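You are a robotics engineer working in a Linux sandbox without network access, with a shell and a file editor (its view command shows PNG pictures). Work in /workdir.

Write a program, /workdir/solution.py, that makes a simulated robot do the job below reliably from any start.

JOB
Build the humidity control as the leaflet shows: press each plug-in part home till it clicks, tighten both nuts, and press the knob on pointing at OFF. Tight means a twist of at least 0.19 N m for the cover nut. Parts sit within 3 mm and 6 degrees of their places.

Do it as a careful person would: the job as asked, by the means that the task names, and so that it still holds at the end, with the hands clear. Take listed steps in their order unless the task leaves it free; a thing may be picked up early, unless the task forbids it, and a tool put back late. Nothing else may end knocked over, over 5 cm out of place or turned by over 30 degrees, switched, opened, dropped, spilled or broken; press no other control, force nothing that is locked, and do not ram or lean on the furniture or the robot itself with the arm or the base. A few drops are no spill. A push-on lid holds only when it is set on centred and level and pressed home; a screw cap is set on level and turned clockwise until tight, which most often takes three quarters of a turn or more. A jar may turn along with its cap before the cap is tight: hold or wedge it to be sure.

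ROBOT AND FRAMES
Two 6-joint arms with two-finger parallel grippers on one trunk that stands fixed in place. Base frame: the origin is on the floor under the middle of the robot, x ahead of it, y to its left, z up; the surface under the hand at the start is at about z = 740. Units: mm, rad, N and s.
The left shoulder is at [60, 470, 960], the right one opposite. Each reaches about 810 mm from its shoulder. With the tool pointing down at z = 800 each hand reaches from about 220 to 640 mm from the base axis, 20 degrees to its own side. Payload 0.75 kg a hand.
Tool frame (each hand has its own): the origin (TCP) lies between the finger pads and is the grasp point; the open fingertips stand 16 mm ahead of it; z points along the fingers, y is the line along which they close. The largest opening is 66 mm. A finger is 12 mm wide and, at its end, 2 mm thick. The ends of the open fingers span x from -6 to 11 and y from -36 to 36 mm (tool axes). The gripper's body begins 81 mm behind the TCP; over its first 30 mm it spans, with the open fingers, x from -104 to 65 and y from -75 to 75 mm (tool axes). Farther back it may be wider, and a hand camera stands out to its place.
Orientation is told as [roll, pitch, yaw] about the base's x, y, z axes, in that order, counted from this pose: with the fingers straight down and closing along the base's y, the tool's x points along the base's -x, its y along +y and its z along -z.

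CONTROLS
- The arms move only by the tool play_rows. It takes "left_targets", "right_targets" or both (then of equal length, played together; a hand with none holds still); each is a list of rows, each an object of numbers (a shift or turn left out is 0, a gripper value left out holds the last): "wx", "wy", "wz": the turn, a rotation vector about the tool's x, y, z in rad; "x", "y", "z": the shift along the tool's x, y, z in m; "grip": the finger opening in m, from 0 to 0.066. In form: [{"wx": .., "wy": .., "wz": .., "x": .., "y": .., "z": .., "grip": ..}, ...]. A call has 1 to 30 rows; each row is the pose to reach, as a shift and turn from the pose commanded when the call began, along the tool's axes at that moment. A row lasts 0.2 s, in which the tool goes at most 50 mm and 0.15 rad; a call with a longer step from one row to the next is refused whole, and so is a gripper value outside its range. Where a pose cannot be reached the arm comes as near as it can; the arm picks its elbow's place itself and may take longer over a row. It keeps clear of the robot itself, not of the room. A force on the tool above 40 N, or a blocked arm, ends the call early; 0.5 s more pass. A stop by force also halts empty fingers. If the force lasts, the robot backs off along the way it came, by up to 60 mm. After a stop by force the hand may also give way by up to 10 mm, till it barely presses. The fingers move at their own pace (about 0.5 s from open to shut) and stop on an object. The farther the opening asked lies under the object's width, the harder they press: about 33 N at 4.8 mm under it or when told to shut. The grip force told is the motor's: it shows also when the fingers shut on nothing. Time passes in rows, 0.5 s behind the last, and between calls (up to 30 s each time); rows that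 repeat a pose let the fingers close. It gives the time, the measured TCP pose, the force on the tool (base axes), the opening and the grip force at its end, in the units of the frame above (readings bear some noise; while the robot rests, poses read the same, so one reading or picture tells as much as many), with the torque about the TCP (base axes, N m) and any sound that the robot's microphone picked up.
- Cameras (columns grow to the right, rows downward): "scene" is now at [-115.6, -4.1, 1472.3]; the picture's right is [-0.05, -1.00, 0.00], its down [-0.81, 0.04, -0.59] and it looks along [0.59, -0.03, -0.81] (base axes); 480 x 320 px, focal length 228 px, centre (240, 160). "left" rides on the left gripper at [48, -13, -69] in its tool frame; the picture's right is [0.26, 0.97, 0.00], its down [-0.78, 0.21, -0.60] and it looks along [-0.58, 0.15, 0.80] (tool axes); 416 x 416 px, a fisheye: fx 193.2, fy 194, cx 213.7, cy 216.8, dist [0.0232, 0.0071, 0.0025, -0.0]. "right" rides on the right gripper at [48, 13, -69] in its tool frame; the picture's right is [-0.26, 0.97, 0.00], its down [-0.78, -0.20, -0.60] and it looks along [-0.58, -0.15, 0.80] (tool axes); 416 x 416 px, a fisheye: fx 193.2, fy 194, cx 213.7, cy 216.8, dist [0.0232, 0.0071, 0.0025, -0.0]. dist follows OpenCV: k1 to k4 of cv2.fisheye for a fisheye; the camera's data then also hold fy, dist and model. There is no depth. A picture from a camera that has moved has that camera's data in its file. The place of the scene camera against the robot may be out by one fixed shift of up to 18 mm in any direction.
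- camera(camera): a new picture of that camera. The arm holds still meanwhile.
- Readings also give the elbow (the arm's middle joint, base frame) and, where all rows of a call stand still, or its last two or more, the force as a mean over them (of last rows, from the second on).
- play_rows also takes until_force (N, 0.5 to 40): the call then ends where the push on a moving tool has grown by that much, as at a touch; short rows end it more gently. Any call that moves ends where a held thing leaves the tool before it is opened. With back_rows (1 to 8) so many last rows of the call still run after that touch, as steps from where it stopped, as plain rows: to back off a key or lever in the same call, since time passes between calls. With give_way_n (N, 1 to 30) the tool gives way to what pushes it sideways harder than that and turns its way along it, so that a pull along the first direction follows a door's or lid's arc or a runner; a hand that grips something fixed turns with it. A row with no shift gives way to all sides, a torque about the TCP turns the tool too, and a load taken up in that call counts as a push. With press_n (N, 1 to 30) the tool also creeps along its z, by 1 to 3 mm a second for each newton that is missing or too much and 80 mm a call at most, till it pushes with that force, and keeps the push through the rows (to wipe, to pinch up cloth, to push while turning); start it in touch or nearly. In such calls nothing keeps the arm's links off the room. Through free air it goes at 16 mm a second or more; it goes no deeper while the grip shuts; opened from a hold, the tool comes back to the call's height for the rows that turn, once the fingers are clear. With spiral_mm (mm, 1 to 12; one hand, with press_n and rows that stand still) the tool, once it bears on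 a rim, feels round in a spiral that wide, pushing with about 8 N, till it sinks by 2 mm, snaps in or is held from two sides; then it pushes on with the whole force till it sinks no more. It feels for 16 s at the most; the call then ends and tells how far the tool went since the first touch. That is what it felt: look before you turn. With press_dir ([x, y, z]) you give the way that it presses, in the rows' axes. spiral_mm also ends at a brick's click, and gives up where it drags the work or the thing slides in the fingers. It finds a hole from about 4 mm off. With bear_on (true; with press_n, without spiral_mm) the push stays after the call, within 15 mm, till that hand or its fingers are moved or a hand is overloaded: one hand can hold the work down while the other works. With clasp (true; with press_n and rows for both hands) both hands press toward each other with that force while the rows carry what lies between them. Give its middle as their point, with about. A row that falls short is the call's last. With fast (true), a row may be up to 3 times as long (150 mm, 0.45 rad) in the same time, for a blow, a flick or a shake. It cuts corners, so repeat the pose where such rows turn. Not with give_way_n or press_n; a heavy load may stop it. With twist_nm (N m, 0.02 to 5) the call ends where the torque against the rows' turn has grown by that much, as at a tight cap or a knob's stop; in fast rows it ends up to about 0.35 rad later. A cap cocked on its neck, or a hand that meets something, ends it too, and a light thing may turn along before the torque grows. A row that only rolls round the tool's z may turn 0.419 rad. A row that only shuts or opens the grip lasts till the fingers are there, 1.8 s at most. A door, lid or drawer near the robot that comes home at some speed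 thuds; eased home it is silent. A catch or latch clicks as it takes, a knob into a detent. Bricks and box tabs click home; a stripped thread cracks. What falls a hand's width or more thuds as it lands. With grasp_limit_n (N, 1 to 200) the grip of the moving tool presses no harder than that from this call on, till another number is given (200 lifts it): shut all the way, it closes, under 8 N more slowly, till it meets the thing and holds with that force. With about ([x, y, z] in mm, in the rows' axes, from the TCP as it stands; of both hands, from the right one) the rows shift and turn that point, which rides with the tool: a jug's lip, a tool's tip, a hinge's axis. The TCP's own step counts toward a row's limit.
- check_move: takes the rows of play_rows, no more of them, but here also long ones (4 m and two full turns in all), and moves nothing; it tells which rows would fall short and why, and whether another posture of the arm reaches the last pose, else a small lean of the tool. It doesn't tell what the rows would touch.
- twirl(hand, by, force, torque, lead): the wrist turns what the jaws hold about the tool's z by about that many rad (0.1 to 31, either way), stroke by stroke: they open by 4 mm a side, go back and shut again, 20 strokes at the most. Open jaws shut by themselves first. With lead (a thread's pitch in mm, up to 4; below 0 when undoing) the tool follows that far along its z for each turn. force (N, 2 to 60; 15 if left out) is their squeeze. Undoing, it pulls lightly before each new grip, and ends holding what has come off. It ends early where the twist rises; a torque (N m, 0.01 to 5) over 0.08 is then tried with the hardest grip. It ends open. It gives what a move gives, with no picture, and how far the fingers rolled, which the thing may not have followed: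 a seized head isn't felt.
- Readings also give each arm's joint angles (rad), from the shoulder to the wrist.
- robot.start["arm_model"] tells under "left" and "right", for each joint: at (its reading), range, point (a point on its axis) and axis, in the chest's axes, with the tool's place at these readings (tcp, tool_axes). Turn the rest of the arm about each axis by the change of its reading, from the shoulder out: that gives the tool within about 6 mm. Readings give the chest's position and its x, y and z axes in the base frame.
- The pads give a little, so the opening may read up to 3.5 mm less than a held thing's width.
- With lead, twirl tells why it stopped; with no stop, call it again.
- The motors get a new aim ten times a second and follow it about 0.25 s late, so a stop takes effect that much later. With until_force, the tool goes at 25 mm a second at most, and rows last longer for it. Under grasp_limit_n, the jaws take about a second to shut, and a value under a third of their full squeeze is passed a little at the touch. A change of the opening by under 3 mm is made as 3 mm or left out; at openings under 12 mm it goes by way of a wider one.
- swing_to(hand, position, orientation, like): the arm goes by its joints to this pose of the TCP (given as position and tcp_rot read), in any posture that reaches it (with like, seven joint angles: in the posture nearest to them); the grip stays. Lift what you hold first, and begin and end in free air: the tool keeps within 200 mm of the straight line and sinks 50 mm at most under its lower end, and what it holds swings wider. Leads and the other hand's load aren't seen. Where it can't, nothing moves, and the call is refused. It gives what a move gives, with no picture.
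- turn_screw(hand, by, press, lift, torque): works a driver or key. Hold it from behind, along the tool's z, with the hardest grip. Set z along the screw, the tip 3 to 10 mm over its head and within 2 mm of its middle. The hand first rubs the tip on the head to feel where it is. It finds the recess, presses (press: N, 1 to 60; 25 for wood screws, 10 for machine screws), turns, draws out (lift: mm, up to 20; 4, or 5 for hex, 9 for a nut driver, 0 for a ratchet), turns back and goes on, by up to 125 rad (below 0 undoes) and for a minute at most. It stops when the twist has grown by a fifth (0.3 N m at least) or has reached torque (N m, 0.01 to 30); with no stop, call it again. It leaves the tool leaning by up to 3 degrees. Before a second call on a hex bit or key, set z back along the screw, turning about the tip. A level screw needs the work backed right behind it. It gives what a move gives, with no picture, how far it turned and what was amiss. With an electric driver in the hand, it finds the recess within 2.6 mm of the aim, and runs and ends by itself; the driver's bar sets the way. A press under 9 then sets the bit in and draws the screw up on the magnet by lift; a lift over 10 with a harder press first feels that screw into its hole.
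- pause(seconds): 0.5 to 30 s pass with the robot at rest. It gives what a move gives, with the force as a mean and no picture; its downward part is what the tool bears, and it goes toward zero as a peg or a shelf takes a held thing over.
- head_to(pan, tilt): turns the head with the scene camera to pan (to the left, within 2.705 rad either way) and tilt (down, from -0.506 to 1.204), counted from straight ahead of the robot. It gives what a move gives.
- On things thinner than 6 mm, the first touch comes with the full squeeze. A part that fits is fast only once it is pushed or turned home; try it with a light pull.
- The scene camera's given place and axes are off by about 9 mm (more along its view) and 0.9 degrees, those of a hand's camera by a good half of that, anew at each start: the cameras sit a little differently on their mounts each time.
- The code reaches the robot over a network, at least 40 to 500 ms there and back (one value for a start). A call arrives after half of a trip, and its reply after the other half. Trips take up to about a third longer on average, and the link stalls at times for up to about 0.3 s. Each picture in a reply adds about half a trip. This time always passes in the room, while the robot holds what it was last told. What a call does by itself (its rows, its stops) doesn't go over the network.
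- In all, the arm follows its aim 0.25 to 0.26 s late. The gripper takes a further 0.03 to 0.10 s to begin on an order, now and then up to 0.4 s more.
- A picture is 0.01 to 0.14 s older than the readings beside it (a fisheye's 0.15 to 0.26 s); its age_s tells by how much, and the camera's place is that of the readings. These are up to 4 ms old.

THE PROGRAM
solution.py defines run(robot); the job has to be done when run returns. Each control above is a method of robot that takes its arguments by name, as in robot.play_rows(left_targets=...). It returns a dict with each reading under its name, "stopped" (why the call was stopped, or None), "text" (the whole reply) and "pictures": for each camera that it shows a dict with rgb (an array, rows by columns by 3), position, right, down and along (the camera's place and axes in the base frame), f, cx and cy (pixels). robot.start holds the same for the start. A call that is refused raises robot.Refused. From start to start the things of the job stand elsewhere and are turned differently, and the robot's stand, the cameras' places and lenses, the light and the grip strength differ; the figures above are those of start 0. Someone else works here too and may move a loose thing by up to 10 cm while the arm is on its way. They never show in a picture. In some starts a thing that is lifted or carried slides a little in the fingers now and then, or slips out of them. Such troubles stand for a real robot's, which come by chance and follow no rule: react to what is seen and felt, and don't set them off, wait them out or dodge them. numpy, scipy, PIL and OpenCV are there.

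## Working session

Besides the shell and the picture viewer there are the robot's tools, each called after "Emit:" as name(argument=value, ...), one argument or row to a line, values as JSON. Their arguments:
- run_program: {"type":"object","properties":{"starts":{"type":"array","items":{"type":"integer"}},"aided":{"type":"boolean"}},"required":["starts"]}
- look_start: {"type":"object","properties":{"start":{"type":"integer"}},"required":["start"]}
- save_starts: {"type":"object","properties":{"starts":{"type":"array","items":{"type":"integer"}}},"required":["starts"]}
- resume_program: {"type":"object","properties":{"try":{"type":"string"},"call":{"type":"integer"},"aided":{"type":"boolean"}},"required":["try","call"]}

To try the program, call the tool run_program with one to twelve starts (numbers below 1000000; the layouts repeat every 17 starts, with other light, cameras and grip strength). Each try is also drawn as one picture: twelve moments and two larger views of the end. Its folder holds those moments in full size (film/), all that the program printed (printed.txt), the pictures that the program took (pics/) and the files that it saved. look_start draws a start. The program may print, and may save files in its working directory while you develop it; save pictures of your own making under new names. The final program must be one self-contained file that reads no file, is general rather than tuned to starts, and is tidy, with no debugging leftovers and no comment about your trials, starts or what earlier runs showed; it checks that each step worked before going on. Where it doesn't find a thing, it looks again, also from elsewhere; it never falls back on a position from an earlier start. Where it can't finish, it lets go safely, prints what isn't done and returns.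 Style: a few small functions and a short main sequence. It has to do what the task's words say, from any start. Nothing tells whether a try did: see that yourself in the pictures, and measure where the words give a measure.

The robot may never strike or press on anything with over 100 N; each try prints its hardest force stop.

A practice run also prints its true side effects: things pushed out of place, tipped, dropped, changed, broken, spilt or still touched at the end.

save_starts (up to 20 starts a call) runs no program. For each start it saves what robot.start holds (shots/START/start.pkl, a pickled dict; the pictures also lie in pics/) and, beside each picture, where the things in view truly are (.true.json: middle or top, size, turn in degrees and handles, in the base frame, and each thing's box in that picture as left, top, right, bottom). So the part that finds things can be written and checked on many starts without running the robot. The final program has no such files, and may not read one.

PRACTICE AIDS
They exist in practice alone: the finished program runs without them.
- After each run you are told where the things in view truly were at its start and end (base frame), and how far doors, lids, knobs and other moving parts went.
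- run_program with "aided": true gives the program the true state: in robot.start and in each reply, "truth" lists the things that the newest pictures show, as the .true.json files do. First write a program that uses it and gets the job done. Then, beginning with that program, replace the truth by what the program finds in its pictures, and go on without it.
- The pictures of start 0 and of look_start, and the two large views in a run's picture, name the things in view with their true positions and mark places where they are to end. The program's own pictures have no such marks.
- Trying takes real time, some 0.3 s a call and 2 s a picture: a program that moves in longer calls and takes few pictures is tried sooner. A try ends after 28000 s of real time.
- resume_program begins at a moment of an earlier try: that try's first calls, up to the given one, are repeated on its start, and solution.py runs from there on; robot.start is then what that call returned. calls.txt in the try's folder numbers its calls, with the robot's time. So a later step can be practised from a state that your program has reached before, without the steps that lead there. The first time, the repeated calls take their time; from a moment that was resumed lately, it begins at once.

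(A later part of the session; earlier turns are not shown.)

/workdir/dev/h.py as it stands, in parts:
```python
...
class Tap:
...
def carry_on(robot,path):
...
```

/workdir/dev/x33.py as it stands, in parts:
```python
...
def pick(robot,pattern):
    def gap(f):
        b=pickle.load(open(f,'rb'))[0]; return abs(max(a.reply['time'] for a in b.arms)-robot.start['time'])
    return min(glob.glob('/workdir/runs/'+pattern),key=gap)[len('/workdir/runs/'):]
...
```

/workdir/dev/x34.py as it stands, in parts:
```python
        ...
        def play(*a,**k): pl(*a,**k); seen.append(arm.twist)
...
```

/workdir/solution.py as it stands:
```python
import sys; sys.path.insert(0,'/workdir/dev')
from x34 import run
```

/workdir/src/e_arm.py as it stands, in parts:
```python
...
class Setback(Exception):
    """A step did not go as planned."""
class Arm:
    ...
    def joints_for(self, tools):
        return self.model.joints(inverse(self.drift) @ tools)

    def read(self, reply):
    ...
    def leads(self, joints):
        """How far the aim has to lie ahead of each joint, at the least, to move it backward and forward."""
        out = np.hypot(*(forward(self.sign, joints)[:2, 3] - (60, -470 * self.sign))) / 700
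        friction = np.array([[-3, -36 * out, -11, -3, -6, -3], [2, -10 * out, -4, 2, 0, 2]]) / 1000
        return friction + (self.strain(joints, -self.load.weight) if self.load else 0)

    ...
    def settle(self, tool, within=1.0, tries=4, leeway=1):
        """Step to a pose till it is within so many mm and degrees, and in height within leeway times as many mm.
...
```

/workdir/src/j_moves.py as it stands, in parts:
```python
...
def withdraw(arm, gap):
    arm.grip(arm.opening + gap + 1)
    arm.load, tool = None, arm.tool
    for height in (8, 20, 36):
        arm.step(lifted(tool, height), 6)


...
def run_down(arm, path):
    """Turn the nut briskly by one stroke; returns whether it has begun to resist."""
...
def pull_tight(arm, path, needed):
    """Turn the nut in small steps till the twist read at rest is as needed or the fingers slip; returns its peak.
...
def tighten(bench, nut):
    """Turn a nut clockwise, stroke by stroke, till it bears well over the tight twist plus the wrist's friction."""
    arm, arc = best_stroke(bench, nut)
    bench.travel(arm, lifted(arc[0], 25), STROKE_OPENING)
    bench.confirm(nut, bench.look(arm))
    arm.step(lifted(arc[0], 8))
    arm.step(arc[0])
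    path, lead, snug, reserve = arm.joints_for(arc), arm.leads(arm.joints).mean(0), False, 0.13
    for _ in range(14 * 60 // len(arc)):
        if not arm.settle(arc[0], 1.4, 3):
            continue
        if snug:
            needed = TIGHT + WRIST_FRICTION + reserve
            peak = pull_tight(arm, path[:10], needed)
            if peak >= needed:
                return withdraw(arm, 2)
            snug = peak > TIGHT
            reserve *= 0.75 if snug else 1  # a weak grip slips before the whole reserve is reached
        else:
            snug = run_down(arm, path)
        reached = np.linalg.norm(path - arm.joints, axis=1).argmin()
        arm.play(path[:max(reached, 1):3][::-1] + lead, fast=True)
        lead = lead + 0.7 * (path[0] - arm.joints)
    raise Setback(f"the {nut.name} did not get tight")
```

Emit:
run_program(
  starts=[713,708,720,722,723,725,727,728,729,732,733,736],
  aided=true,
)

```text
start 713: the program ran to its end; ended at 1911 s after 1139 calls; force stops 0; side effects: none; picture: runs/064_start713/film.png
truly, at the start (base frame, mm): circuit board middle [540.0, 195.0, 796.0], turned -90.0 degrees; control cover middle [566.0, -323.0, 783.0], turned 86.0 degrees; plug-in relay middle [332.0, 187.0, 763.0], turned 33.0 degrees; plug-in relay middle [381.0, 296.0, 763.0], turned 3.0 degrees; purple fuse middle [428.0, -60.0, 756.0], turned -59.0 degrees; red fuse middle [437.0, 273.0, 756.0], turned 157.0 degrees; humidity sensor middle [403.0, 65.0, 759.0], turned -81.0 degrees; green terminal plug middle [318.0, -285.0, 758.0], turned -13.0 degrees; orange terminal plug middle [326.0, -128.0, 758.0], turned 66.0 degrees; blue terminal plug middle [400.0, -309.0, 758.0], turned -97.0 degrees; grey terminal plug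 middle [335.0, -241.0, 758.0], turned -91.0 degrees; cover nut middle [439.0, -453.0, 747.0], turned 100.0 degrees; cover nut middle [297.0, -385.0, 749.0], turned 0.0 degrees; control knob middle [375.0, -60.0, 762.0], turned -20.0 degrees; control kit board middle [470.0, -60.0, 750.0], turned -90.0 degrees; control case middle [515.0, -60.0, 787.0], turned -90.0 degrees
truly, at the end (base frame, mm): circuit board middle [515.0, -61.0, 800.0], turned -90.0 degrees; control cover middle [515.0, -61.0, 791.0], turned -90.0 degrees; cover nut middle [515.0, -147.0, 817.0], turned 53.0 degrees; cover nut middle [515.0, 25.0, 817.0], turned 176.0 degrees; control knob middle [515.0, -61.0, 834.0], turned -86.0 degrees

start 708: the program ran to its end; ended at 2247 s after 1511 calls; force stops 0; side effects: none; picture: runs/064_start708/film.png
truly, at the start (base frame, mm): circuit board middle [590.0, 245.0, 796.0], turned -90.0 degrees; control cover middle [590.0, -265.0, 783.0], turned -90.0 degrees; plug-in relay middle [461.0, 198.0, 763.0], turned 10.0 degrees; plug-in relay middle [376.0, 146.0, 763.0], turned -90.0 degrees; purple fuse middle [475.0, 138.0, 756.0], turned 67.0 degrees; red fuse middle [494.0, 292.0, 756.0], turned 96.0 degrees; humidity sensor middle [448.0, 40.0, 759.0], turned -128.0 degrees; green terminal plug middle [361.0, -229.0, 758.0], turned 138.0 degrees; orange terminal plug middle [375.0, -100.0, 758.0], turned 46.0 degrees; blue terminal plug middle [338.0, -311.0, 753.0], turned -81.0 degrees; grey terminal plug middle [451.0, -124.0, 758.0], turned -95.0 degrees; cover nut middle [478.0, -346.0, 758.0], turned 116.0 degrees; cover nut middle [420.0, -353.0, 758.0], turned 165.0 degrees; control knob middle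 [446.0, -3.0, 762.0], turned -24.0 degrees; control kit board middle [520.0, -10.0, 750.0], turned -90.0 degrees; control case middle [565.0, -10.0, 787.0], turned -90.0 degrees
truly, at the end (base frame, mm): control cover middle [567.0, -10.0, 791.0], turned -90.0 degrees; cover nut middle [567.0, -96.0, 817.0], turned -28.0 degrees; cover nut middle [567.0, 76.0, 817.0], turned 61.0 degrees; control knob middle [568.0, -10.0, 834.0], turned -92.0 degrees

start 720: the program ran to its end; ended at 2015 s after 1371 calls; force stops 1, the hardest at 40 N; side effects: none; picture: runs/064_start720/film.png
truly, at the start (base frame, mm): circuit board middle [540.0, 295.0, 796.0], turned -90.0 degrees; control cover middle [564.0, -245.0, 783.0], turned 88.0 degrees; plug-in relay middle [428.0, 451.0, 754.0], turned 80.0 degrees; plug-in relay middle [452.0, 204.0, 763.0], turned 77.0 degrees; purple fuse middle [355.0, 170.0, 756.0], turned 1.0 degrees; red fuse middle [293.0, 239.0, 744.0], turned 50.0 degrees; humidity sensor middle [409.0, -14.0, 759.0], turned 36.0 degrees; green terminal plug middle [314.0, -168.0, 758.0], turned 180.0 degrees; orange terminal plug middle [342.0, -55.0, 758.0], turned -47.0 degrees; blue terminal plug middle [313.0, -208.0, 758.0], turned -98.0 degrees; grey terminal plug middle [375.0, -100.0, 765.0], turned -90.0 degrees; cover nut middle [404.0, -315.0, 758.0], turned 28.0 degrees; cover nut middle [359.0, -250.0, 758.0], turned 149.0 degrees; control knob middle [375.0, 40.0, 762.0], turned -20.0 degrees; control kit board middle [470.0, 40.0, 750.0], turned -90.0 degrees; control case middle [515.0, 40.0, 787.0], turned -90.0 degrees
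truly, at the end (base frame, mm): control cover middle [516.0, 40.0, 791.0], turned -90.0 degrees; cover nut middle [516.0, 126.0, 817.0], turned 41.0 degrees; cover nut middle [515.0, -46.0, 817.0], turned -140.0 degrees; control knob middle [515.0, 40.0, 834.0], turned -91.0 degrees

start 722: the program ran to its end; ended at 1817 s after 1183 calls; force stops 0; side effects: none; picture: runs/064_start722/film.png
truly, at the start (base frame, mm): circuit board middle [540.0, 195.0, 796.0], turned -90.0 degrees; control cover middle [526.0, -391.0, 783.0], turned 94.0 degrees; plug-in relay middle [413.0, 163.0, 763.0], turned -70.0 degrees; plug-in relay middle [331.0, 53.0, 763.0], turned 56.0 degrees; purple fuse middle [375.0, 85.0, 764.0], turned -90.0 degrees; red fuse middle [642.0, 201.0, 750.0], turned 24.0 degrees; humidity sensor middle [411.0, 41.0, 759.0], turned 115.0 degrees; green terminal plug middle [321.0, -239.0, 758.0], turned -80.0 degrees; orange terminal plug middle [399.0, -155.0, 758.0], turned -101.0 degrees; blue terminal plug middle [313.0, -330.0, 758.0], turned 33.0 degrees; grey terminal plug middle [375.0, -200.0, 765.0], turned -90.0 degrees; cover nut middle [415.0, -385.0, 758.0], turned -90.0 degrees; cover nut middle [305.0, -451.0, 752.0], turned 116.0 degrees; control knob middle [398.0, -55.0, 762.0], turned -54.0 degrees; control kit board middle [470.0, -60.0, 750.0], turned -90.0 degrees; control case middle [515.0, -60.0, 787.0], turned -90.0 degrees
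truly, at the end (base frame, mm): circuit board middle [515.0, -59.0, 800.0], turned -90.0 degrees; control cover middle [516.0, -59.0, 791.0], turned -90.0 degrees; cover nut middle [516.0, 27.0, 817.0], turned -20.0 degrees; cover nut middle [515.0, -145.0, 817.0], turned -166.0 degrees; control knob middle [515.0, -59.0, 834.0], turned -94.0 degrees

start 723: the program ran to its end; ended at 1863 s after 1168 calls; force stops 0; side effects: none; picture: runs/064_start723/film.png
truly, at the start (base frame, mm): circuit board middle [540.0, 295.0, 796.0], turned -90.0 degrees; control cover middle [555.0, -228.0, 783.0], turned 2.0 degrees; plug-in relay middle [420.0, 406.0, 763.0], turned 19.0 degrees; plug-in relay middle [428.0, 245.0, 763.0], turned -111.0 degrees; purple fuse middle [426.0, 54.0, 756.0], turned 89.0 degrees; red fuse middle [344.0, 377.0, 756.0], turned 84.0 degrees; humidity sensor middle [356.0, 161.0, 759.0], turned 45.0 degrees; green terminal plug middle [316.0, -157.0, 758.0], turned 73.0 degrees; orange terminal plug middle [343.0, -46.0, 758.0], turned -15.0 degrees; blue terminal plug middle [321.0, -258.0, 758.0], turned -12.0 degrees; grey terminal plug middle [400.0, -109.0, 758.0], turned 177.0 degrees; cover nut middle [514.0, -362.0, 747.0], turned -167.0 degrees; cover nut middle [311.0, -314.0, 758.0], turned -155.0 degrees; control knob middle [365.0, 17.0, 762.0], turned 101.0 degrees; control kit board middle [470.0, 40.0, 750.0], turned -90.0 degrees; control case middle [515.0, 40.0, 787.0], turned -90.0 degrees
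truly, at the end (base frame, mm): control cover middle [516.0, 41.0, 791.0], turned -90.0 degrees; cover nut middle [516.0, 127.0, 817.0], turned 118.0 degrees; cover nut middle [516.0, -45.0, 817.0], turned -75.0 degrees; control knob middle [516.0, 41.0, 834.0], turned -93.0 degrees

start 725: the program ran to its end; ended at 2034 s after 1323 calls; force stops 0; side effects: none; picture: runs/064_start725/film.png
truly, at the start (base frame, mm): circuit board middle [590.0, 245.0, 796.0], turned -90.0 degrees; control cover middle [590.0, -265.0, 783.0], turned -90.0 degrees; plug-in relay middle [461.0, 198.0, 763.0], turned 10.0 degrees; plug-in relay middle [376.0, 146.0, 763.0], turned -90.0 degrees; purple fuse middle [475.0, 138.0, 756.0], turned 67.0 degrees; red fuse middle [494.0, 292.0, 756.0], turned 96.0 degrees; humidity sensor middle [448.0, 40.0, 759.0], turned -128.0 degrees; green terminal plug middle [361.0, -229.0, 758.0], turned 138.0 degrees; orange terminal plug middle [375.0, -100.0, 758.0], turned 46.0 degrees; blue terminal plug middle [338.0, -311.0, 753.0], turned -81.0 degrees; grey terminal plug middle [451.0, -124.0, 758.0], turned -95.0 degrees; cover nut middle [478.0, -346.0, 758.0], turned 116.0 degrees; cover nut middle [420.0, -353.0, 758.0], turned 165.0 degrees; control knob middle [446.0, -3.0, 762.0], turned -24.0 degrees; control kit board middle [520.0, -10.0, 750.0], turned -90.0 degrees; control case middle [565.0, -10.0, 787.0], turned -90.0 degrees
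truly, at the end (base frame, mm): control cover middle [565.0, -10.0, 791.0], turned -90.0 degrees; cover nut middle [565.0, -96.0, 817.0], turned 122.0 degrees; cover nut middle [565.0, 76.0, 817.0], turned 58.0 degrees; control knob middle [564.0, -10.0, 834.0], turned -92.0 degrees

start 727: the program ran to its end; ended at 1724 s after 1129 calls; force stops 0; side effects: none; picture: runs/064_start727/film.png
truly, at the start (base frame, mm): circuit board middle [540.0, 295.0, 796.0], turned -90.0 degrees; control cover middle [547.0, -241.0, 783.0], turned 93.0 degrees; plug-in relay middle [296.0, 361.0, 756.0], turned -180.0 degrees; plug-in relay middle [325.0, 274.0, 763.0], turned 114.0 degrees; purple fuse middle [405.0, 180.0, 756.0], turned -110.0 degrees; red fuse middle [340.0, 121.0, 756.0], turned 169.0 degrees; humidity sensor middle [382.0, 61.0, 759.0], turned -163.0 degrees; green terminal plug middle [300.0, -150.0, 754.0], turned -65.0 degrees; orange terminal plug middle [324.0, -16.0, 758.0], turned -48.0 degrees; blue terminal plug middle [348.0, -242.0, 758.0], turned 19.0 degrees; grey terminal plug middle [312.0, -82.0, 758.0], turned 128.0 degrees; cover nut middle [413.0, -313.0, 758.0], turned 94.0 degrees; cover nut middle [327.0, -310.0, 758.0], turned 58.0 degrees; control knob middle [388.0, 12.0, 762.0], turned -21.0 degrees; control kit board middle [470.0, 40.0, 750.0], turned -90.0 degrees; control case middle [515.0, 40.0, 787.0], turned -90.0 degrees
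truly, at the end (base frame, mm): control cover middle [516.0, 40.0, 791.0], turned -90.0 degrees; cover nut middle [516.0, 126.0, 817.0], turned -20.0 degrees; cover nut middle [516.0, -46.0, 817.0], turned 123.0 degrees; control knob middle [516.0, 40.0, 834.0], turned -90.0 degrees

start 728: the program ran to its end; ended at 1856 s after 1211 calls; force stops 0; side effects: none; picture: runs/064_start728/film.png
truly, at the start (base frame, mm): circuit board middle [540.0, 295.0, 796.0], turned -90.0 degrees; control cover middle [556.0, -290.0, 783.0], turned -64.0 degrees; plug-in relay middle [620.0, 161.0, 763.0], turned -31.0 degrees; plug-in relay middle [320.0, 127.0, 763.0], turned -175.0 degrees; purple fuse middle [455.0, 168.0, 756.0], turned 129.0 degrees; red fuse middle [418.0, 275.0, 756.0], turned 17.0 degrees; humidity sensor middle [417.0, 141.0, 759.0], turned 23.0 degrees; green terminal plug middle [334.0, -132.0, 758.0], turned -124.0 degrees; orange terminal plug middle [346.0, -85.0, 758.0], turned -99.0 degrees; blue terminal plug middle [333.0, -207.0, 758.0], turned 24.0 degrees; grey terminal plug middle [375.0, -100.0, 765.0], turned -90.0 degrees; cover nut middle [414.0, -350.0, 749.0], turned -178.0 degrees; cover nut middle [324.0, -277.0, 758.0], turned 169.0 degrees; control knob middle [381.0, 9.0, 762.0], turned 1.0 degrees; control kit board middle [470.0, 40.0, 750.0], turned -90.0 degrees; control case middle [515.0, 40.0, 787.0], turned -90.0 degrees
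truly, at the end (base frame, mm): control cover middle [516.0, 40.0, 791.0], turned -90.0 degrees; cover nut middle [516.0, -46.0, 817.0], turned -90.0 degrees; cover nut middle [516.0, 126.0, 817.0], turned 86.0 degrees; control knob middle [516.0, 41.0, 834.0], turned -93.0 degrees

start 729: the program ran to its end; ended at 2429 s after 1628 calls; force stops 0; side effects: none; picture: runs/064_start729/film.png
truly, at the start (base frame, mm): circuit board middle [590.0, 145.0, 796.0], turned -90.0 degrees; control cover middle [590.0, -365.0, 783.0], turned -90.0 degrees; plug-in relay middle [496.0, 176.0, 763.0], turned 116.0 degrees; plug-in relay middle [496.0, 287.0, 757.0], turned 112.0 degrees; purple fuse middle [548.0, 25.0, 756.0], turned -134.0 degrees; red fuse middle [657.0, -58.0, 756.0], turned 9.0 degrees; humidity sensor middle [473.0, 10.0, 759.0], turned 58.0 degrees; green terminal plug middle [401.0, -334.0, 758.0], turned 111.0 degrees; orange terminal plug middle [381.0, -179.0, 758.0], turned -132.0 degrees; blue terminal plug middle [451.0, -352.0, 758.0], turned -4.0 degrees; grey terminal plug middle [381.0, -256.0, 758.0], turned 19.0 degrees; cover nut middle [465.0, -402.0, 758.0], turned 127.0 degrees; cover nut middle [438.0, -477.0, 758.0], turned 162.0 degrees; control knob middle [425.0, -110.0, 762.0], turned -20.0 degrees; control kit board middle [520.0, -110.0, 750.0], turned -90.0 degrees; control case middle [565.0, -110.0, 787.0], turned -90.0 degrees
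truly, at the end (base frame, mm): circuit board middle [565.0, -110.0, 800.0], turned -90.0 degrees; control cover middle [565.0, -109.0, 791.0], turned -90.0 degrees; plug-in relay middle [601.0, -115.0, 786.0], turned -89.0 degrees; plug-in relay middle [601.0, -162.0, 786.0], turned -88.0 degrees; purple fuse middle [563.0, -50.0, 780.0], turned 89.0 degrees; red fuse middle [563.0, -80.0, 780.0], turned 88.0 degrees; humidity sensor middle [561.0, -158.0, 784.0], turned 90.0 degrees; orange terminal plug middle [522.0, -90.0, 781.0], turned 90.0 degrees; control knob middle [565.0, -110.0, 834.0], turned -90.0 degrees

start 732: the program ran to its end; ended at 2005 s after 1135 calls; force stops 0; side effects: none; picture: runs/064_start732/film.png
truly, at the start (base frame, mm): circuit board middle [540.0, 245.0, 796.0], turned -90.0 degrees; control cover middle [560.0, -345.0, 782.0], turned 4.0 degrees; plug-in relay middle [333.0, 289.0, 763.0], turned 163.0 degrees; plug-in relay middle [448.0, 144.0, 763.0], turned -54.0 degrees; purple fuse middle [355.0, 101.0, 756.0], turned 122.0 degrees; red fuse middle [348.0, -87.0, 756.0], turned -67.0 degrees; humidity sensor middle [411.0, 52.0, 759.0], turned -135.0 degrees; green terminal plug middle [337.0, -196.0, 758.0], turned -154.0 degrees; orange terminal plug middle [300.0, -7.0, 753.0], turned 49.0 degrees; blue terminal plug middle [331.0, -279.0, 758.0], turned 139.0 degrees; grey terminal plug middle [404.0, -83.0, 758.0], turned -112.0 degrees; cover nut middle [415.0, -335.0, 758.0], turned -90.0 degrees; cover nut middle [362.0, -379.0, 758.0], turned 21.0 degrees; control knob middle [375.0, -10.0, 762.0], turned -20.0 degrees; control kit board middle [470.0, -10.0, 750.0], turned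 -90.0 degrees; control case middle [515.0, -10.0, 787.0], turned -90.0 degrees
truly, at the end (base frame, mm): circuit board middle [516.0, -11.0, 800.0], turned -90.0 degrees; control cover middle [517.0, -10.0, 791.0], turned -90.0 degrees; cover nut middle [516.0, -96.0, 817.0], turned 74.0 degrees; cover nut middle [517.0, 76.0, 817.0], turned -83.0 degrees; control knob middle [516.0, -11.0, 834.0], turned -89.0 degrees

start 733: the program ran to its end; ended at 1942 s after 1129 calls; force stops 0; side effects: none; picture: runs/064_start733/film.png
truly, at the start (base frame, mm): circuit board middle [590.0, 195.0, 796.0], turned -90.0 degrees; control cover middle [557.0, -296.0, 783.0], turned -90.0 degrees; plug-in relay middle [486.0, 129.0, 763.0], turned 50.0 degrees; plug-in relay middle [501.0, 251.0, 763.0], turned -92.0 degrees; purple fuse middle [429.0, 51.0, 756.0], turned -180.0 degrees; red fuse middle [373.0, 207.0, 756.0], turned -33.0 degrees; humidity sensor middle [449.0, -3.0, 759.0], turned -45.0 degrees; green terminal plug middle [389.0, -237.0, 758.0], turned -90.0 degrees; orange terminal plug middle [369.0, -93.0, 758.0], turned -172.0 degrees; blue terminal plug middle [412.0, -354.0, 758.0], turned -23.0 degrees; grey terminal plug middle [377.0, -129.0, 758.0], turned -5.0 degrees; cover nut middle [455.0, -406.0, 758.0], turned -113.0 degrees; cover nut middle [405.0, -385.0, 758.0], turned -90.0 degrees; control knob middle [425.0, -60.0, 762.0], turned -20.0 degrees; control kit board middle [520.0, -60.0, 750.0], turned -90.0 degrees; control case middle [565.0, -60.0, 787.0], turned -90.0 degrees
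truly, at the end (base frame, mm): circuit board middle [565.0, -61.0, 800.0], turned -90.0 degrees; control cover middle [565.0, -60.0, 791.0], turned -90.0 degrees; cover nut middle [565.0, 26.0, 817.0], turned 115.0 degrees; control knob middle [565.0, -61.0, 834.0], turned -90.0 degrees

start 736: the program ran to its end; ended at 2086 s after 1344 calls; force stops 1, the hardest at 40 N; side effects: none; picture: runs/064_start736/film.png
truly, at the start (base frame, mm): circuit board middle [590.0, 245.0, 796.0], turned -90.0 degrees; control cover middle [613.0, -366.0, 782.0], turned 160.0 degrees; plug-in relay middle [464.0, 283.0, 763.0], turned 63.0 degrees; plug-in relay middle [329.0, 239.0, 754.0], turned 173.0 degrees; purple fuse middle [410.0, 104.0, 756.0], turned -159.0 degrees; red fuse middle [616.0, 119.0, 756.0], turned 19.0 degrees; humidity sensor middle [467.0, 87.0, 759.0], turned 30.0 degrees; green terminal plug middle [350.0, -171.0, 753.0], turned -169.0 degrees; orange terminal plug middle [425.0, -90.0, 765.0], turned -90.0 degrees; blue terminal plug middle [399.0, -246.0, 758.0], turned 145.0 degrees; grey terminal plug middle [425.0, -150.0, 765.0], turned -90.0 degrees; cover nut middle [465.0, -335.0, 758.0], turned -90.0 degrees; cover nut middle [418.0, -365.0, 758.0], turned 75.0 degrees; control knob middle [443.0, 22.0, 762.0], turned 106.0 degrees; control kit board middle [520.0, -10.0, 750.0], turned -90.0 degrees; control case middle [565.0, -10.0, 787.0], turned -90.0 degrees
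truly, at the end (base frame, mm): control cover middle [566.0, -10.0, 791.0], turned -90.0 degrees; cover nut middle [566.0, -96.0, 817.0], turned 122.0 degrees; cover nut middle [566.0, 76.0, 817.0], turned -45.0 degrees; control knob middle [567.0, -10.0, 834.0], turned -90.0 degrees
```

```bash
cd /workdir && cp bak/solution_058.py solution.py; for d in runs/064_*; do echo "== $d"; grep -E "^NUT|^PROBE|crack|^(left|right) nut: [^d]|Not done|is built|may not" $d/log.txt | cut -c1-200; done
```

```text
== runs/064_start708
NUT snug at (66.0, 817.0)
NUT pull need 0.44 peak 0.44 to (64.0, 817.0) 0.04 0.14 0.25 0.41 0.44
PROBE left nut left tilt 35 left at 64.0 shut 64.0 held 0.43 moving [0.44 0.47 0.45] free 0.09
NUT snug at (-24.0, 817.0)
NUT pull need 0.44 peak 0.49 to (-24.0, 817.0) 0.17 0.04 0.1 0.19 0.41 0.49
PROBE right nut right tilt 35 left at -24.0 shut -24.0 held 0.61 moving [0.48 0.45 0.46 0.45 0.45 0.42 0.45] free 0.04
The humidity control is built.
== runs/064_start713
NUT snug at (-171.0, 817.0)
NUT pull need 0.44 peak 0.43 to (-178.0, 817.0) 0.38 0.41 0.43 0.41 0.4 0.28 0.3 0.2
NUT pull need 0.41 peak 0.43 to (-180.0, 817.0) 0.43
PROBE left nut left tilt 35 left at -180.0 shut -180.0 held 0.4 moving [0.34 0.42] free 0.12
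right nut: the right arm was stopped: stopped in row 1 (right hand): the held thing left the tool; the commanded pose is now the measured one
NUT snug at (63.0, 817.0)
NUT pull need 0.44 peak 0.48 to (55.0, 817.0) 0.13 0.12 0.05 -0.04 0.02 0.21 0.35 0.37 0.41 0.48
PROBE right nut right tilt 0 left at 55.0 shut 55.0 held 0.3 moving [ 0.21  0.19  0.19  0.15  0.1   0.09  0.09  0.08 -0.04] free 0.01
The humidity control is built.
== runs/064_start720
left nut: the left nut is not where it was
NUT snug at (65.0, 817.0)
NUT pull need 0.44 peak 0.41 to (55.0, 817.0) 0.37 0.4 0.4 0.41 0.39 0.38 0.32 0.31 0.25 0.25 0.17
left nut: the left arm fell short
NUT snug at (45.0, 817.0)
NUT pull need 0.44 peak 0.61 to (44.0, 817.0) 0.08 -0.05 0.0 0.17 0.42 0.61
PROBE left nut left tilt 0 left at 44.0 shut 44.0 held 0.54 moving [0.52 0.52 0.55 0.48 0.42 0.39] free 0.01
NUT snug at (-132.0, 817.0)
NUT pull need 0.44 peak 0.47 to (-135.0, 817.0) 0.42 0.47
PROBE right nut right tilt 30 left at -135.0 shut -135.0 held 0.48 moving [0.53 0.47] free 0.11
The humidity control is built.
== runs/064_start722
NUT snug at (-15.0, 817.0)
NUT pull need 0.44 peak 0.49 to (-16.0, 817.0) 0.49
PROBE left nut left tilt 30 left at -16.0 shut -16.0 held 0.52 moving [0.42 0.46 0.42 0.41 0.38 0.33 0.34 0.31] free 0.08
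right nut: the right arm fell short
NUT snug at (-154.0, 817.0)
NUT pull need 0.44 peak 0.48 to (-165.0, 817.0) 0.11 0.0 0.03 0.14 0.36 0.35 0.43 0.38 0.48
PROBE right nut right tilt 0 left at -165.0 shut -165.0 held 0.25 moving [] free 0.01
The humidity control is built.
== runs/064_start723
NUT snug at (131.0, 817.0)
NUT pull need 0.44 peak 0.41 to (123.0, 817.0) 0.3 0.37 0.41 0.35 0.38 0.37 0.28 0.21 0.17
NUT pull need 0.41 peak 0.42 to (122.0, 817.0) 0.42
PROBE left nut left tilt 5 left at 122.0 shut 122.0 held 0.38 moving [0.44 0.46 0.49] free 0.03
NUT snug at (-67.0, 817.0)
NUT pull need 0.44 peak 0.46 to (-74.0, 817.0) 0.21 0.19 0.19 0.11 0.21 0.36 0.4 0.39 0.46
PROBE right nut right tilt 30 left at -74.0 shut -74.0 held 0.32 moving [] free 0.08
The humidity control is built.
== runs/064_start725
NUT snug at (74.0, 817.0)
NUT pull need 0.44 peak 0.47 to (62.0, 817.0) 0.39 0.38 0.41 0.43 0.42 0.47
PROBE left nut left tilt 35 left at 62.0 shut 62.0 held 0.44 moving [0.39 0.42 0.45] free 0.12
NUT snug at (126.0, 817.0)
NUT pull need 0.44 peak 0.44 to (126.0, 817.0) 0.44
PROBE right nut right tilt 35 left at 126.0 shut 126.0 held 0.32 moving [0.39 0.26 0.4 ] free 0.08
The humidity control is built.
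== runs/064_start727
NUT snug at (-9.0, 817.0)
NUT pull need 0.44 peak 0.21 to (-9.0, 817.0) 0.21 0.13 0.14 0.07 0.05 -0.01
NUT snug at (-16.0, 817.0)
NUT pull need 0.44 peak 0.33 to (-17.0, 817.0) 0.33 0.3 0.25 0.22 0.13 0.12
NUT pull need 0.41 peak 0.3 to (-17.0, 817.0) 0.29 0.3 0.25 0.28 0.13 0.12 0.03
NUT pull need 0.38 peak 0.35 to (-18.0, 817.0) 0.35 0.29 0.25 0.23 0.17 0.14 0.09
NUT pull need 0.36 peak 0.33 to (-18.0, 817.0) 0.33 0.32 0.23 0.21 0.16 0.13 0.1
NUT pull need 0.35 peak 0.4 to (-18.0, 817.0) 0.4
PROBE left nut left tilt 0 left at -18.0 shut -19.0 held 0.35 moving [0.28 0.22 0.25 0.22 0.18 0.15 0.15 0.11 0.11 0.04] free 0.02
NUT snug at (131.0, 817.0)
NUT pull need 0.44 peak 0.5 to (128.0, 817.0) 0.43 0.5
PROBE right nut right tilt 30 left at 128.0 shut 128.0 held 0.48 moving [0.52 0.47] free 0.13
The humidity control is built.
== runs/064_start728
left nut: the left nut is not where it was
left nut: the left nut is not where it was
left nut: the left nut is not where it was
NUT snug at (89.0, 817.0)
NUT pull need 0.44 peak 0.41 to (88.0, 817.0) 0.41 0.32 0.25 0.2 0.17
NUT pull need 0.41 peak 0.38 to (87.0, 817.0) 0.38 0.36 0.32 0.26 0.21 0.18 0.17 0.09
NUT pull need 0.38 peak 0.4 to (86.0, 817.0) 0.4
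PROBE left nut left tilt 15 left at 86.0 shut 86.0 held 0.33 moving [] free 0.06
NUT snug at (-81.0, 817.0)
NUT pull need 0.44 peak 0.42 to (-82.0, 817.0) 0.42 0.34 0.36 0.29 0.24 0.21 0.16
NUT pull need 0.41 peak 0.4 to (-85.0, 817.0) 0.33 0.4 0.35 0.34 0.27 0.23 0.19
NUT pull need 0.38 peak 0.5 to (-86.0, 817.0) 0.5
PROBE right nut right tilt 30 left at -86.0 shut -86.0 held 0.45 moving [0.51 0.49 0.42 0.43 0.4  0.39 0.37 0.27 0.31 0.33 0.26] free 0.12
The humidity control is built.
== runs/064_start729
NUT snug at (45.0, 817.0)
NUT pull need 0.44 peak 0.44 to (45.0, 817.0) 0.44
PROBE left nut right tilt 40 left at 45.0 shut 45.0 held 0.41 moving [0.38 0.39] free 0.07
NUT snug at (159.0, 817.0)
NUT pull need 0.44 peak 0.45 to (155.0, 817.0) 0.21 0.15 0.05 0.02 0.2 0.35 0.43 0.45
PROBE right nut right tilt 20 left at 155.0 shut 155.0 held 0.33 moving [] free 0.05
The humidity control is built.
== runs/064_start732
NUT snug at (-61.0, 817.0)
NUT pull need 0.44 peak 0.23 to (-62.0, 817.0) 0.23 0.18 0.14 0.13 -0.03
NUT pull need 0.41 peak 0.28 to (-62.0, 817.0) 0.28 0.19 0.18 0.07
NUT pull need 0.38 peak 0.21 to (-62.0, 817.0) 0.21 0.18 0.14 0.08 -0.04
NUT snug at (-74.0, 817.0)
NUT pull need 0.38 peak 0.35 to (-77.0, 817.0) 0.33 0.35 0.3 0.23 0.23 0.21 0.17 0.09
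NUT pull need 0.36 peak 0.4 to (-79.0, 817.0) 0.33 0.4
PROBE left nut left tilt 25 left at -79.0 shut -79.0 held 0.36 moving [0.36 0.4  0.38 0.35] free 0.07
NUT snug at (79.0, 817.0)
NUT pull need 0.44 peak 0.45 to (75.0, 817.0) 0.13 0.23 0.19 0.16 0.1 0.21 0.35 0.43 0.45
PROBE right nut right tilt 25 left at 75.0 shut 75.0 held 0.35 moving [] free 0.08
The humidity control is built.
== runs/064_start733
NUT snug at (125.0, 817.0)
NUT pull need 0.44 peak 0.48 to (118.0, 817.0) 0.38 0.36 0.48
PROBE failed the left arm fell short
NUT snug at (-18.0, 817.0)
NUT pull need 0.44 peak 0.44 to (-19.0, 817.0) 0.34 0.44
PROBE right nut right tilt 25 left at -19.0 shut -19.0 held 0.43 moving [0.37 0.25 0.47] free 0.06
The humidity control is built.
== runs/064_start736
NUT snug at (-44.0, 817.0)
NUT pull need 0.44 peak 0.36 to (-45.0, 817.0) 0.36 0.31 0.26 0.22 0.22 0.18 0.0
NUT pull need 0.41 peak 0.41 to (-45.0, 817.0) 0.41
PROBE left nut left tilt 35 left at -45.0 shut -45.0 held 0.38 moving [] free 0.12
NUT snug at (133.0, 817.0)
NUT pull need 0.44 peak 0.46 to (126.0, 817.0) 0.33 0.4 0.46
PROBE right nut right tilt 35 left at 126.0 shut 126.0 held 0.35 moving [0.43 0.4 ] free 0.14
The humidity control is built.
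```

```bash
cd /workdir && for s in 720 722; do echo == $s; grep -B12 -A3 "nut: the .* arm fell short" runs/064_start$s/log.txt | cut -c1-260; done; echo == 713; grep -B10 -A8 "right nut: the right arm was stopped" runs/064_start713/log.txt | cut -c1-200; for d in runs/064_*; do echo "== $d"; grep -E "^[a-z ]+: [^d]" $d/log.txt | cut -c1-150; done
```

```text
== 720
 #1004 settled in 0 [-0.2 -0.5 -0.4 -0.1 -0.1 -0. ]
 #1005 grip [0] 22.3 moved [-0.4  0.4 -0.4]
   #1006 row 3 (left hand): the torque grew by the amount asked {} None
 #1007 grip [37] 37.1 moved [-0.6  0.2 -3.5]
NUT snug at (65.0, 817.0)
 #1011 settled in 1 [0.  1.  0.6 0.2 0.  0.4]
 #1012 grip [0] 23.2 moved [-0.4  0.3  0.1]
 #1024 grip [37] 36.5 moved [-1.9  1.2 -2.3]
NUT pull need 0.44 peak 0.41 to (55.0, 817.0) 0.37 0.4 0.4 0.41 0.39 0.38 0.32 0.31 0.25 0.25 0.17
 #1028 settled in 2 [ 0.4 -0.3  0.1  0.2 -0.1  0. ]
 #1029 grip [0] 22.3 moved [-0.2  0.2 -0.1]
   #1032  {'left hand out of reach, approached as far as the arm can': "row 1 (row 1: the arm can't take that pose from this posture; short by 0.0 mm and 0.052 rad)"} [-0.47, 0.1, -0.5]
left nut: the left arm fell short
 #1035 grip [43.1] 43.2 moved [-0.2  0.2  0.1]
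 #1041 match 0.84 1157
 #1041 confirm left nut 0.8 True [ 0.1  0.1 -0.6 -0.7 -0.1 -1.8]
== 722
 #903 settled in 4 [-0.9 -0.1 -2.   0.   0.4  0.2]
 #905 grip [0] 22.8 moved [0.4 0.2 0.4]
 #931 grip [37] 36.8 moved [ 0.  -0.3  0.1]
 #934 settled in 3 [ 0.1 -0.5  0.4 -0.1 -0.3 -0.1]
PROBE left nut left tilt 30 left at -16.0 shut -16.0 held 0.52 moving [0.42 0.46 0.42 0.41 0.38 0.33 0.34 0.31] free 0.08
 #947 grip [39.8] 39.8 moved [ 0.4 -0.5  0.3]
TIME 1478 CK left_nut call 950
left nut: done
#950 PLAN right nut right [-165. -391.   -0.] tilts 24.0 70.0 pinch [-0.  0.  8.] [ 1.  -0.3 -0. ] cam up -0.9 o 34 sl 0.5 True
 #955 match 0.89 422
 #955 confirm right nut 0.74 True [-0.5 -0.1 -0.1  0.2 -0.3  0.2]
   #959  {'right hand out of reach, approached as far as the arm can': "row 2 (row 2: the arm would meet the robot's body; short by 5.0 mm and 0.0 rad)"} None
right nut: the right arm fell short
 #962 grip [40.2] 40.2 moved [0.4 0.1 0.1]
 #968 match 0.86 568
 #971 match 0.94 233
== 713
PROBE left nut left tilt 35 left at -180.0 shut -180.0 held 0.4 moving [0.34 0.42] free 0.12
 #883 grip [39.7] 39.5 moved [-0.1  0.   0.1]
TIME 1517 CK left_nut call 886
left nut: done
#886 PLAN right nut right [ -31. -392.   -6.] tilts 10.0 10.0 pinch [0. 0. 8.] [1. 0. 0.] cam up 0.2 o 34 sl 0.46 True
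 #890 match 0.91 206
 #890 confirm right nut 0.8 True [-0.7 -0.6 -0.2  0.4 -0.2 -0.5]
 #898 settled in 5 [-1.5 -0.   0.2  0.4  0.7 -0.1]
 #899 grip [0] 23.4 moved [0.2 0.3 0.3]
   #901 row 1 (right hand): the held thing left the tool {} None
right nut: the right arm was stopped: stopped in row 1 (right hand): the held thing left the tool; the commanded pose is now the measured one
 #903 grip [6.] 6.0 moved [ 0.9 -0.4 -0.1]
 #909 match 0.78 271
 #912 match 0.91 218
 #916 match 0.77 541
#916 FOUND 3 views [('right nut', [15.0, -396.0, -6.0])]
#916 PLAN right nut right [  15. -396.   -6.] tilts 10.0 10.0 pinch [ 0. -0.  8.] [-1.  0. -0.] cam up -0.2 o 34 sl 0.46 True
 #920 match 0.82 389
 #920 confirm right nut 0.81 True [-0.   0.1 -0.4 -0.1  0.   0. ]
== runs/064_start708
green plug: the green plug is not where it was
== runs/064_start713
orange plug: the orange plug slid in the fingers
grey plug: the right arm fell short
right nut: the right arm was stopped: stopped in row 1 (right hand): the held thing left the tool; the commanded pose is now the measured one
== runs/064_start720
grey plug: the grey plug did not go in
grey plug: the right arm was stopped: stopped in row 2 (right hand): the force on the tool passed its limit at 40 N (the readings are from after the s
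grey plug: the grey plug slid in the fingers
left nut: the left nut is not where it was
left nut: the left arm fell short
== runs/064_start722
grey plug: the grey plug slid in the fingers
grey plug: the grey plug slid in the fingers
right nut: the right arm fell short
== runs/064_start723
grey plug: the grey plug is not where it was
== runs/064_start725
== runs/064_start727
grey plug: the grey plug slid in the fingers
grey plug: the grey plug slid in the fingers
== runs/064_start728
left nut: the left nut is not where it was
left nut: the left nut is not where it was
left nut: the left nut is not where it was
== runs/064_start729
sensor: the sensor did not go in
== runs/064_start732
== runs/064_start733
red fuse: the red fuse slid in the fingers
red fuse: the red fuse is not where it was
== runs/064_start736
orange plug: the orange plug did not go in
```

```bash
cd /workdir && python3 - <<'E'
f='src/j_moves.py'; s=open(f).read()
a=s.index('    path, lead, snug, reserve = '); b=s.index('    raise Setback(f"the {nut.name} did not get tight")')
new='''    path, lead = arm.joints_for(arc), arm.leads(arm.joints).mean(0)
    first, snug, reserve = 0, False, 0.13
    for _ in range(14 * 60 // len(arc)):
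        if not arm.settle(arc[first], 1.4, 3):
            continue
        if snug:
            needed = TIGHT + WRIST_FRICTION + reserve
            peak = pull_tight(arm, path[first:first + 10], needed)
            if peak >= needed:
                return withdraw(arm, 2)
            first, snug = 3 - first, peak > TIGHT  # the next grip meets the nut's flats at another angle
            reserve *= 0.75 if snug else 1  # a weak grip slips before the whole reserve is reached
        else:
            snug = run_down(arm, path[first:])
        reached = np.linalg.norm(path - arm.joints, axis=1).argmin()
        arm.play(path[first:max(reached, first + 1):3][::-1] + lead, fast=True)
        lead = lead + 0.7 * (path[first] - arm.joints)
'''
open(f,'w').write(s[:a]+new+s[b:])
E
cat > dev/x35.py <<'E'
from x34 import *
import x34
from x33 import pick
def run(robot):
    h.instrument=x34.instrument; path=pick(robot,'064_*/ck_cover.pkl'); h.carry_on(Tap(robot),path) if False else h.carry_on(robot,path)
E
printf "import sys; sys.path.insert(0,'/workdir/dev')\nfrom x35 import run\n" > solution.py; python3 -c "import solution" && echo ok; grep "CK cover" runs/064_start732/log.txt runs/064_start727/log.txt
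```

```text
ok
runs/064_start732/log.txt:TIME 1310 CK cover call 712
runs/064_start727/log.txt:TIME 1126 CK cover call 694
```

Emit:
resume_program(
  try="064_start732",
  call=712,
  aided=true,
)

```text
start 732: the program ran to its end; ended at 2016 s after 435 calls; force stops 0; side effects: none; picture: runs/065_start732/film.png
truly, at the start (base frame, mm): circuit board middle [540.0, 245.0, 796.0], turned -90.0 degrees; control cover middle [560.0, -345.0, 782.0], turned 4.0 degrees; plug-in relay middle [333.0, 289.0, 763.0], turned 163.0 degrees; plug-in relay middle [448.0, 144.0, 763.0], turned -54.0 degrees; purple fuse middle [355.0, 101.0, 756.0], turned 122.0 degrees; red fuse middle [348.0, -87.0, 756.0], turned -67.0 degrees; humidity sensor middle [411.0, 52.0, 759.0], turned -135.0 degrees; green terminal plug middle [337.0, -196.0, 758.0], turned -154.0 degrees; orange terminal plug middle [300.0, -7.0, 753.0], turned 49.0 degrees; blue terminal plug middle [331.0, -279.0, 758.0], turned 139.0 degrees; grey terminal plug middle [404.0, -83.0, 758.0], turned -112.0 degrees; cover nut middle [415.0, -335.0, 758.0], turned -90.0 degrees; cover nut middle [362.0, -379.0, 758.0], turned 21.0 degrees; control knob middle [375.0, -10.0, 762.0], turned -20.0 degrees; control kit board middle [470.0, -10.0, 750.0], turned -90.0 degrees; control case middle [515.0, -10.0, 787.0], turned -90.0 degrees
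truly, at the end (base frame, mm): circuit board middle [516.0, -11.0, 800.0], turned -90.0 degrees; control cover middle [516.0, -10.0, 791.0], turned -90.0 degrees; cover nut middle [516.0, -96.0, 817.0], turned 74.0 degrees; cover nut middle [516.0, 76.0, 817.0], turned -100.0 degrees; control knob middle [516.0, -11.0, 834.0], turned -90.0 degrees
```

Emit:
resume_program(
  try="064_start727",
  call=694,
  aided=true,
)

```text
start 727: the program ran to its end; ended at 1734 s after 449 calls; force stops 0; side effects: none; picture: runs/066_start727/film.png
truly, at the start (base frame, mm): circuit board middle [540.0, 295.0, 796.0], turned -90.0 degrees; control cover middle [547.0, -241.0, 783.0], turned 93.0 degrees; plug-in relay middle [296.0, 361.0, 756.0], turned -180.0 degrees; plug-in relay middle [325.0, 274.0, 763.0], turned 114.0 degrees; purple fuse middle [405.0, 180.0, 756.0], turned -110.0 degrees; red fuse middle [340.0, 121.0, 756.0], turned 169.0 degrees; humidity sensor middle [382.0, 61.0, 759.0], turned -163.0 degrees; green terminal plug middle [300.0, -150.0, 754.0], turned -65.0 degrees; orange terminal plug middle [324.0, -16.0, 758.0], turned -48.0 degrees; blue terminal plug middle [348.0, -242.0, 758.0], turned 19.0 degrees; grey terminal plug middle [312.0, -82.0, 758.0], turned 128.0 degrees; cover nut middle [413.0, -313.0, 758.0], turned 94.0 degrees; cover nut middle [327.0, -310.0, 758.0], turned 58.0 degrees; control knob middle [388.0, 12.0, 762.0], turned -21.0 degrees; control kit board middle [470.0, 40.0, 750.0], turned -90.0 degrees; control case middle [515.0, 40.0, 787.0], turned -90.0 degrees
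truly, at the end (base frame, mm): control cover middle [516.0, 41.0, 791.0], turned -90.0 degrees; cover nut middle [516.0, 126.0, 817.0], turned -11.0 degrees; cover nut middle [516.0, -46.0, 817.0], turned 110.0 degrees; control knob middle [516.0, 41.0, 834.0], turned -89.0 degrees
```

```bash
cd /workdir && cp bak/solution_058.py solution.py; for d in runs/065_* runs/066_*; do echo "== $d"; grep -E "^NUT|^PROBE|crack|REFUSED|^[a-z ]+: [^d]|Not done|is built|may not" $d/log.txt | cut -c1-200; done
```

```text
== runs/065_start732
NUT snug at (-95.0, 817.0)
NUT pull need 0.44 peak 0.45 to (-96.0, 817.0) 0.05 0.21 0.33 0.45
PROBE left nut left tilt 25 left at -96.0 shut -96.0 held 0.28 moving [0.29 0.39 0.42 0.4 ] free 0.08
NUT snug at (76.0, 817.0)
NUT pull need 0.44 peak 0.31 to (76.0, 817.0) 0.21 0.31 0.24 0.21 0.13 0.08
NUT pull need 0.41 peak 0.46 to (74.0, 817.0) 0.28 0.37 0.46
PROBE right nut right tilt 25 left at 74.0 shut 75.0 held 0.35 moving [] free 0.05
The humidity control is built.
== runs/066_start727
NUT snug at (7.0, 817.0)
NUT pull need 0.44 peak 0.48 to (-11.0, 817.0) 0.1 0.3 0.3 0.31 0.35 0.4 0.39 0.41 0.48
PROBE left nut left tilt 0 left at -11.0 shut -11.0 held 0.23 moving [] free 0.00
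NUT snug at (114.0, 817.0)
NUT pull need 0.44 peak 0.48 to (113.0, 817.0) 0.25 0.21 0.17 0.08 0.2 0.32 0.48
PROBE right nut right tilt 30 left at 113.0 shut 113.0 held 0.58 moving [0.49 0.46 0.46 0.42 0.42 0.37] free 0.10
The humidity control is built.
```

```bash
cd /workdir && cat src/[a-k]_*.py > solution.py && cp solution.py bak/solution_067.py && python3 -m py_compile solution.py && awk 'length>120' solution.py | wc -l && (python3 -m pyflakes solution.py 2>/dev/null; true) && diff bak/solution_058.py solution.py; ls runs | grep -E "start8[56]"
```

```text
0
629a630
>         self.twist = reply[self.name + "_wrist_torque"][2]
1838,1839c1839,1840
< def stroke(arm, path, **options):
<     """Grip the nut, turn it along a path of joint angles and let go; returns whether it met the full twist."""
---
> def grip_nut(arm, path):
>     """Grip the nut; returns the aims that turn it along a path of joint angles."""
1845,1847c1846,1850
<     with contextlib.suppress(Setback):
<         arm.play(np.minimum(start + path[1:] - path[0], HIGHEST - 0.002), twist_nm=TIGHT, **options)
<     stopped, twist = arm.reply["stopped"], arm.reply[arm.name + "_wrist_torque"][2]
---
>     return np.minimum(start + path - path[0], HIGHEST - 0.002)
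> 
> 
> def release_nut(arm):
>     stopped = arm.reply["stopped"]
1851c1854,1877
<     return "torque" in (stopped or "") or twist > TIGHT + WRIST_FRICTION
---
> 
> 
> def run_down(arm, path):
>     """Turn the nut briskly by one stroke; returns whether it has begun to resist."""
>     aims = grip_nut(arm, path)
>     with contextlib.suppress(Setback):
>         arm.play(aims[3::3], twist_nm=TIGHT, fast=True)
>     snug = "torque" in (arm.reply["stopped"] or "") or arm.twist > TIGHT + WRIST_FRICTION
>     release_nut(arm)
>     return snug
> 
> 
> def pull_tight(arm, path, needed):
>     """Turn the nut in small steps till the twist read at rest is as needed or the fingers slip; returns its peak.
>     No twist stop is used here, since the wrist turns back after one and would ease the nut."""
>     aims, peak = grip_nut(arm, path), 0
>     with contextlib.suppress(Setback):
>         for aim in [aim for a, b in zip(aims, aims[1:]) for aim in ((a + b) / 2, b)]:
>             arm.play([aim] * 2)
>             peak = max(peak, arm.twist)
>             if peak >= needed or arm.twist < peak - TIGHT:
>                 break
>     release_nut(arm)
>     return peak
1855c1881
<     """Turn a nut clockwise, stroke by stroke, till a fresh grip meets the full twist at once."""
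---
>     """Turn a nut clockwise, stroke by stroke, till it bears well over the tight twist plus the wrist's friction."""
1861c1887,1888
<     path, lead, firm = arm.joints_for(arc), arm.leads(arm.joints).mean(0), False
---
>     path, lead = arm.joints_for(arc), arm.leads(arm.joints).mean(0)
>     first, snug, reserve = 0, False, 0.13
1863c1890
<         if not arm.settle(arc[0], 1.4, 3):
---
>         if not arm.settle(arc[first], 1.4, 3):
1865,1868c1892,1900
<         was_firm = firm
<         firm = stroke(arm, path[:10]) if was_firm else stroke(arm, path[::3], fast=True)
<         if firm and was_firm:
<             return withdraw(arm, 2)
---
>         if snug:
>             needed = TIGHT + WRIST_FRICTION + reserve
>             peak = pull_tight(arm, path[first:first + 10], needed)
>             if peak >= needed:
>                 return withdraw(arm, 2)
>             first, snug = 3 - first, peak > TIGHT  # the next grip meets the nut's flats at another angle
>             reserve *= 0.75 if snug else 1  # a weak grip slips before the whole reserve is reached
>         else:
>             snug = run_down(arm, path[first:])
1870,1871c1902,1903
<         arm.play(path[:max(reached, 1):3][::-1] + lead, fast=True)
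<         lead = lead + 0.7 * (path[0] - arm.joints)
---
>         arm.play(path[first:max(reached, first + 1):3][::-1] + lead, fast=True)
>         lead = lead + 0.7 * (path[first] - arm.joints)
```

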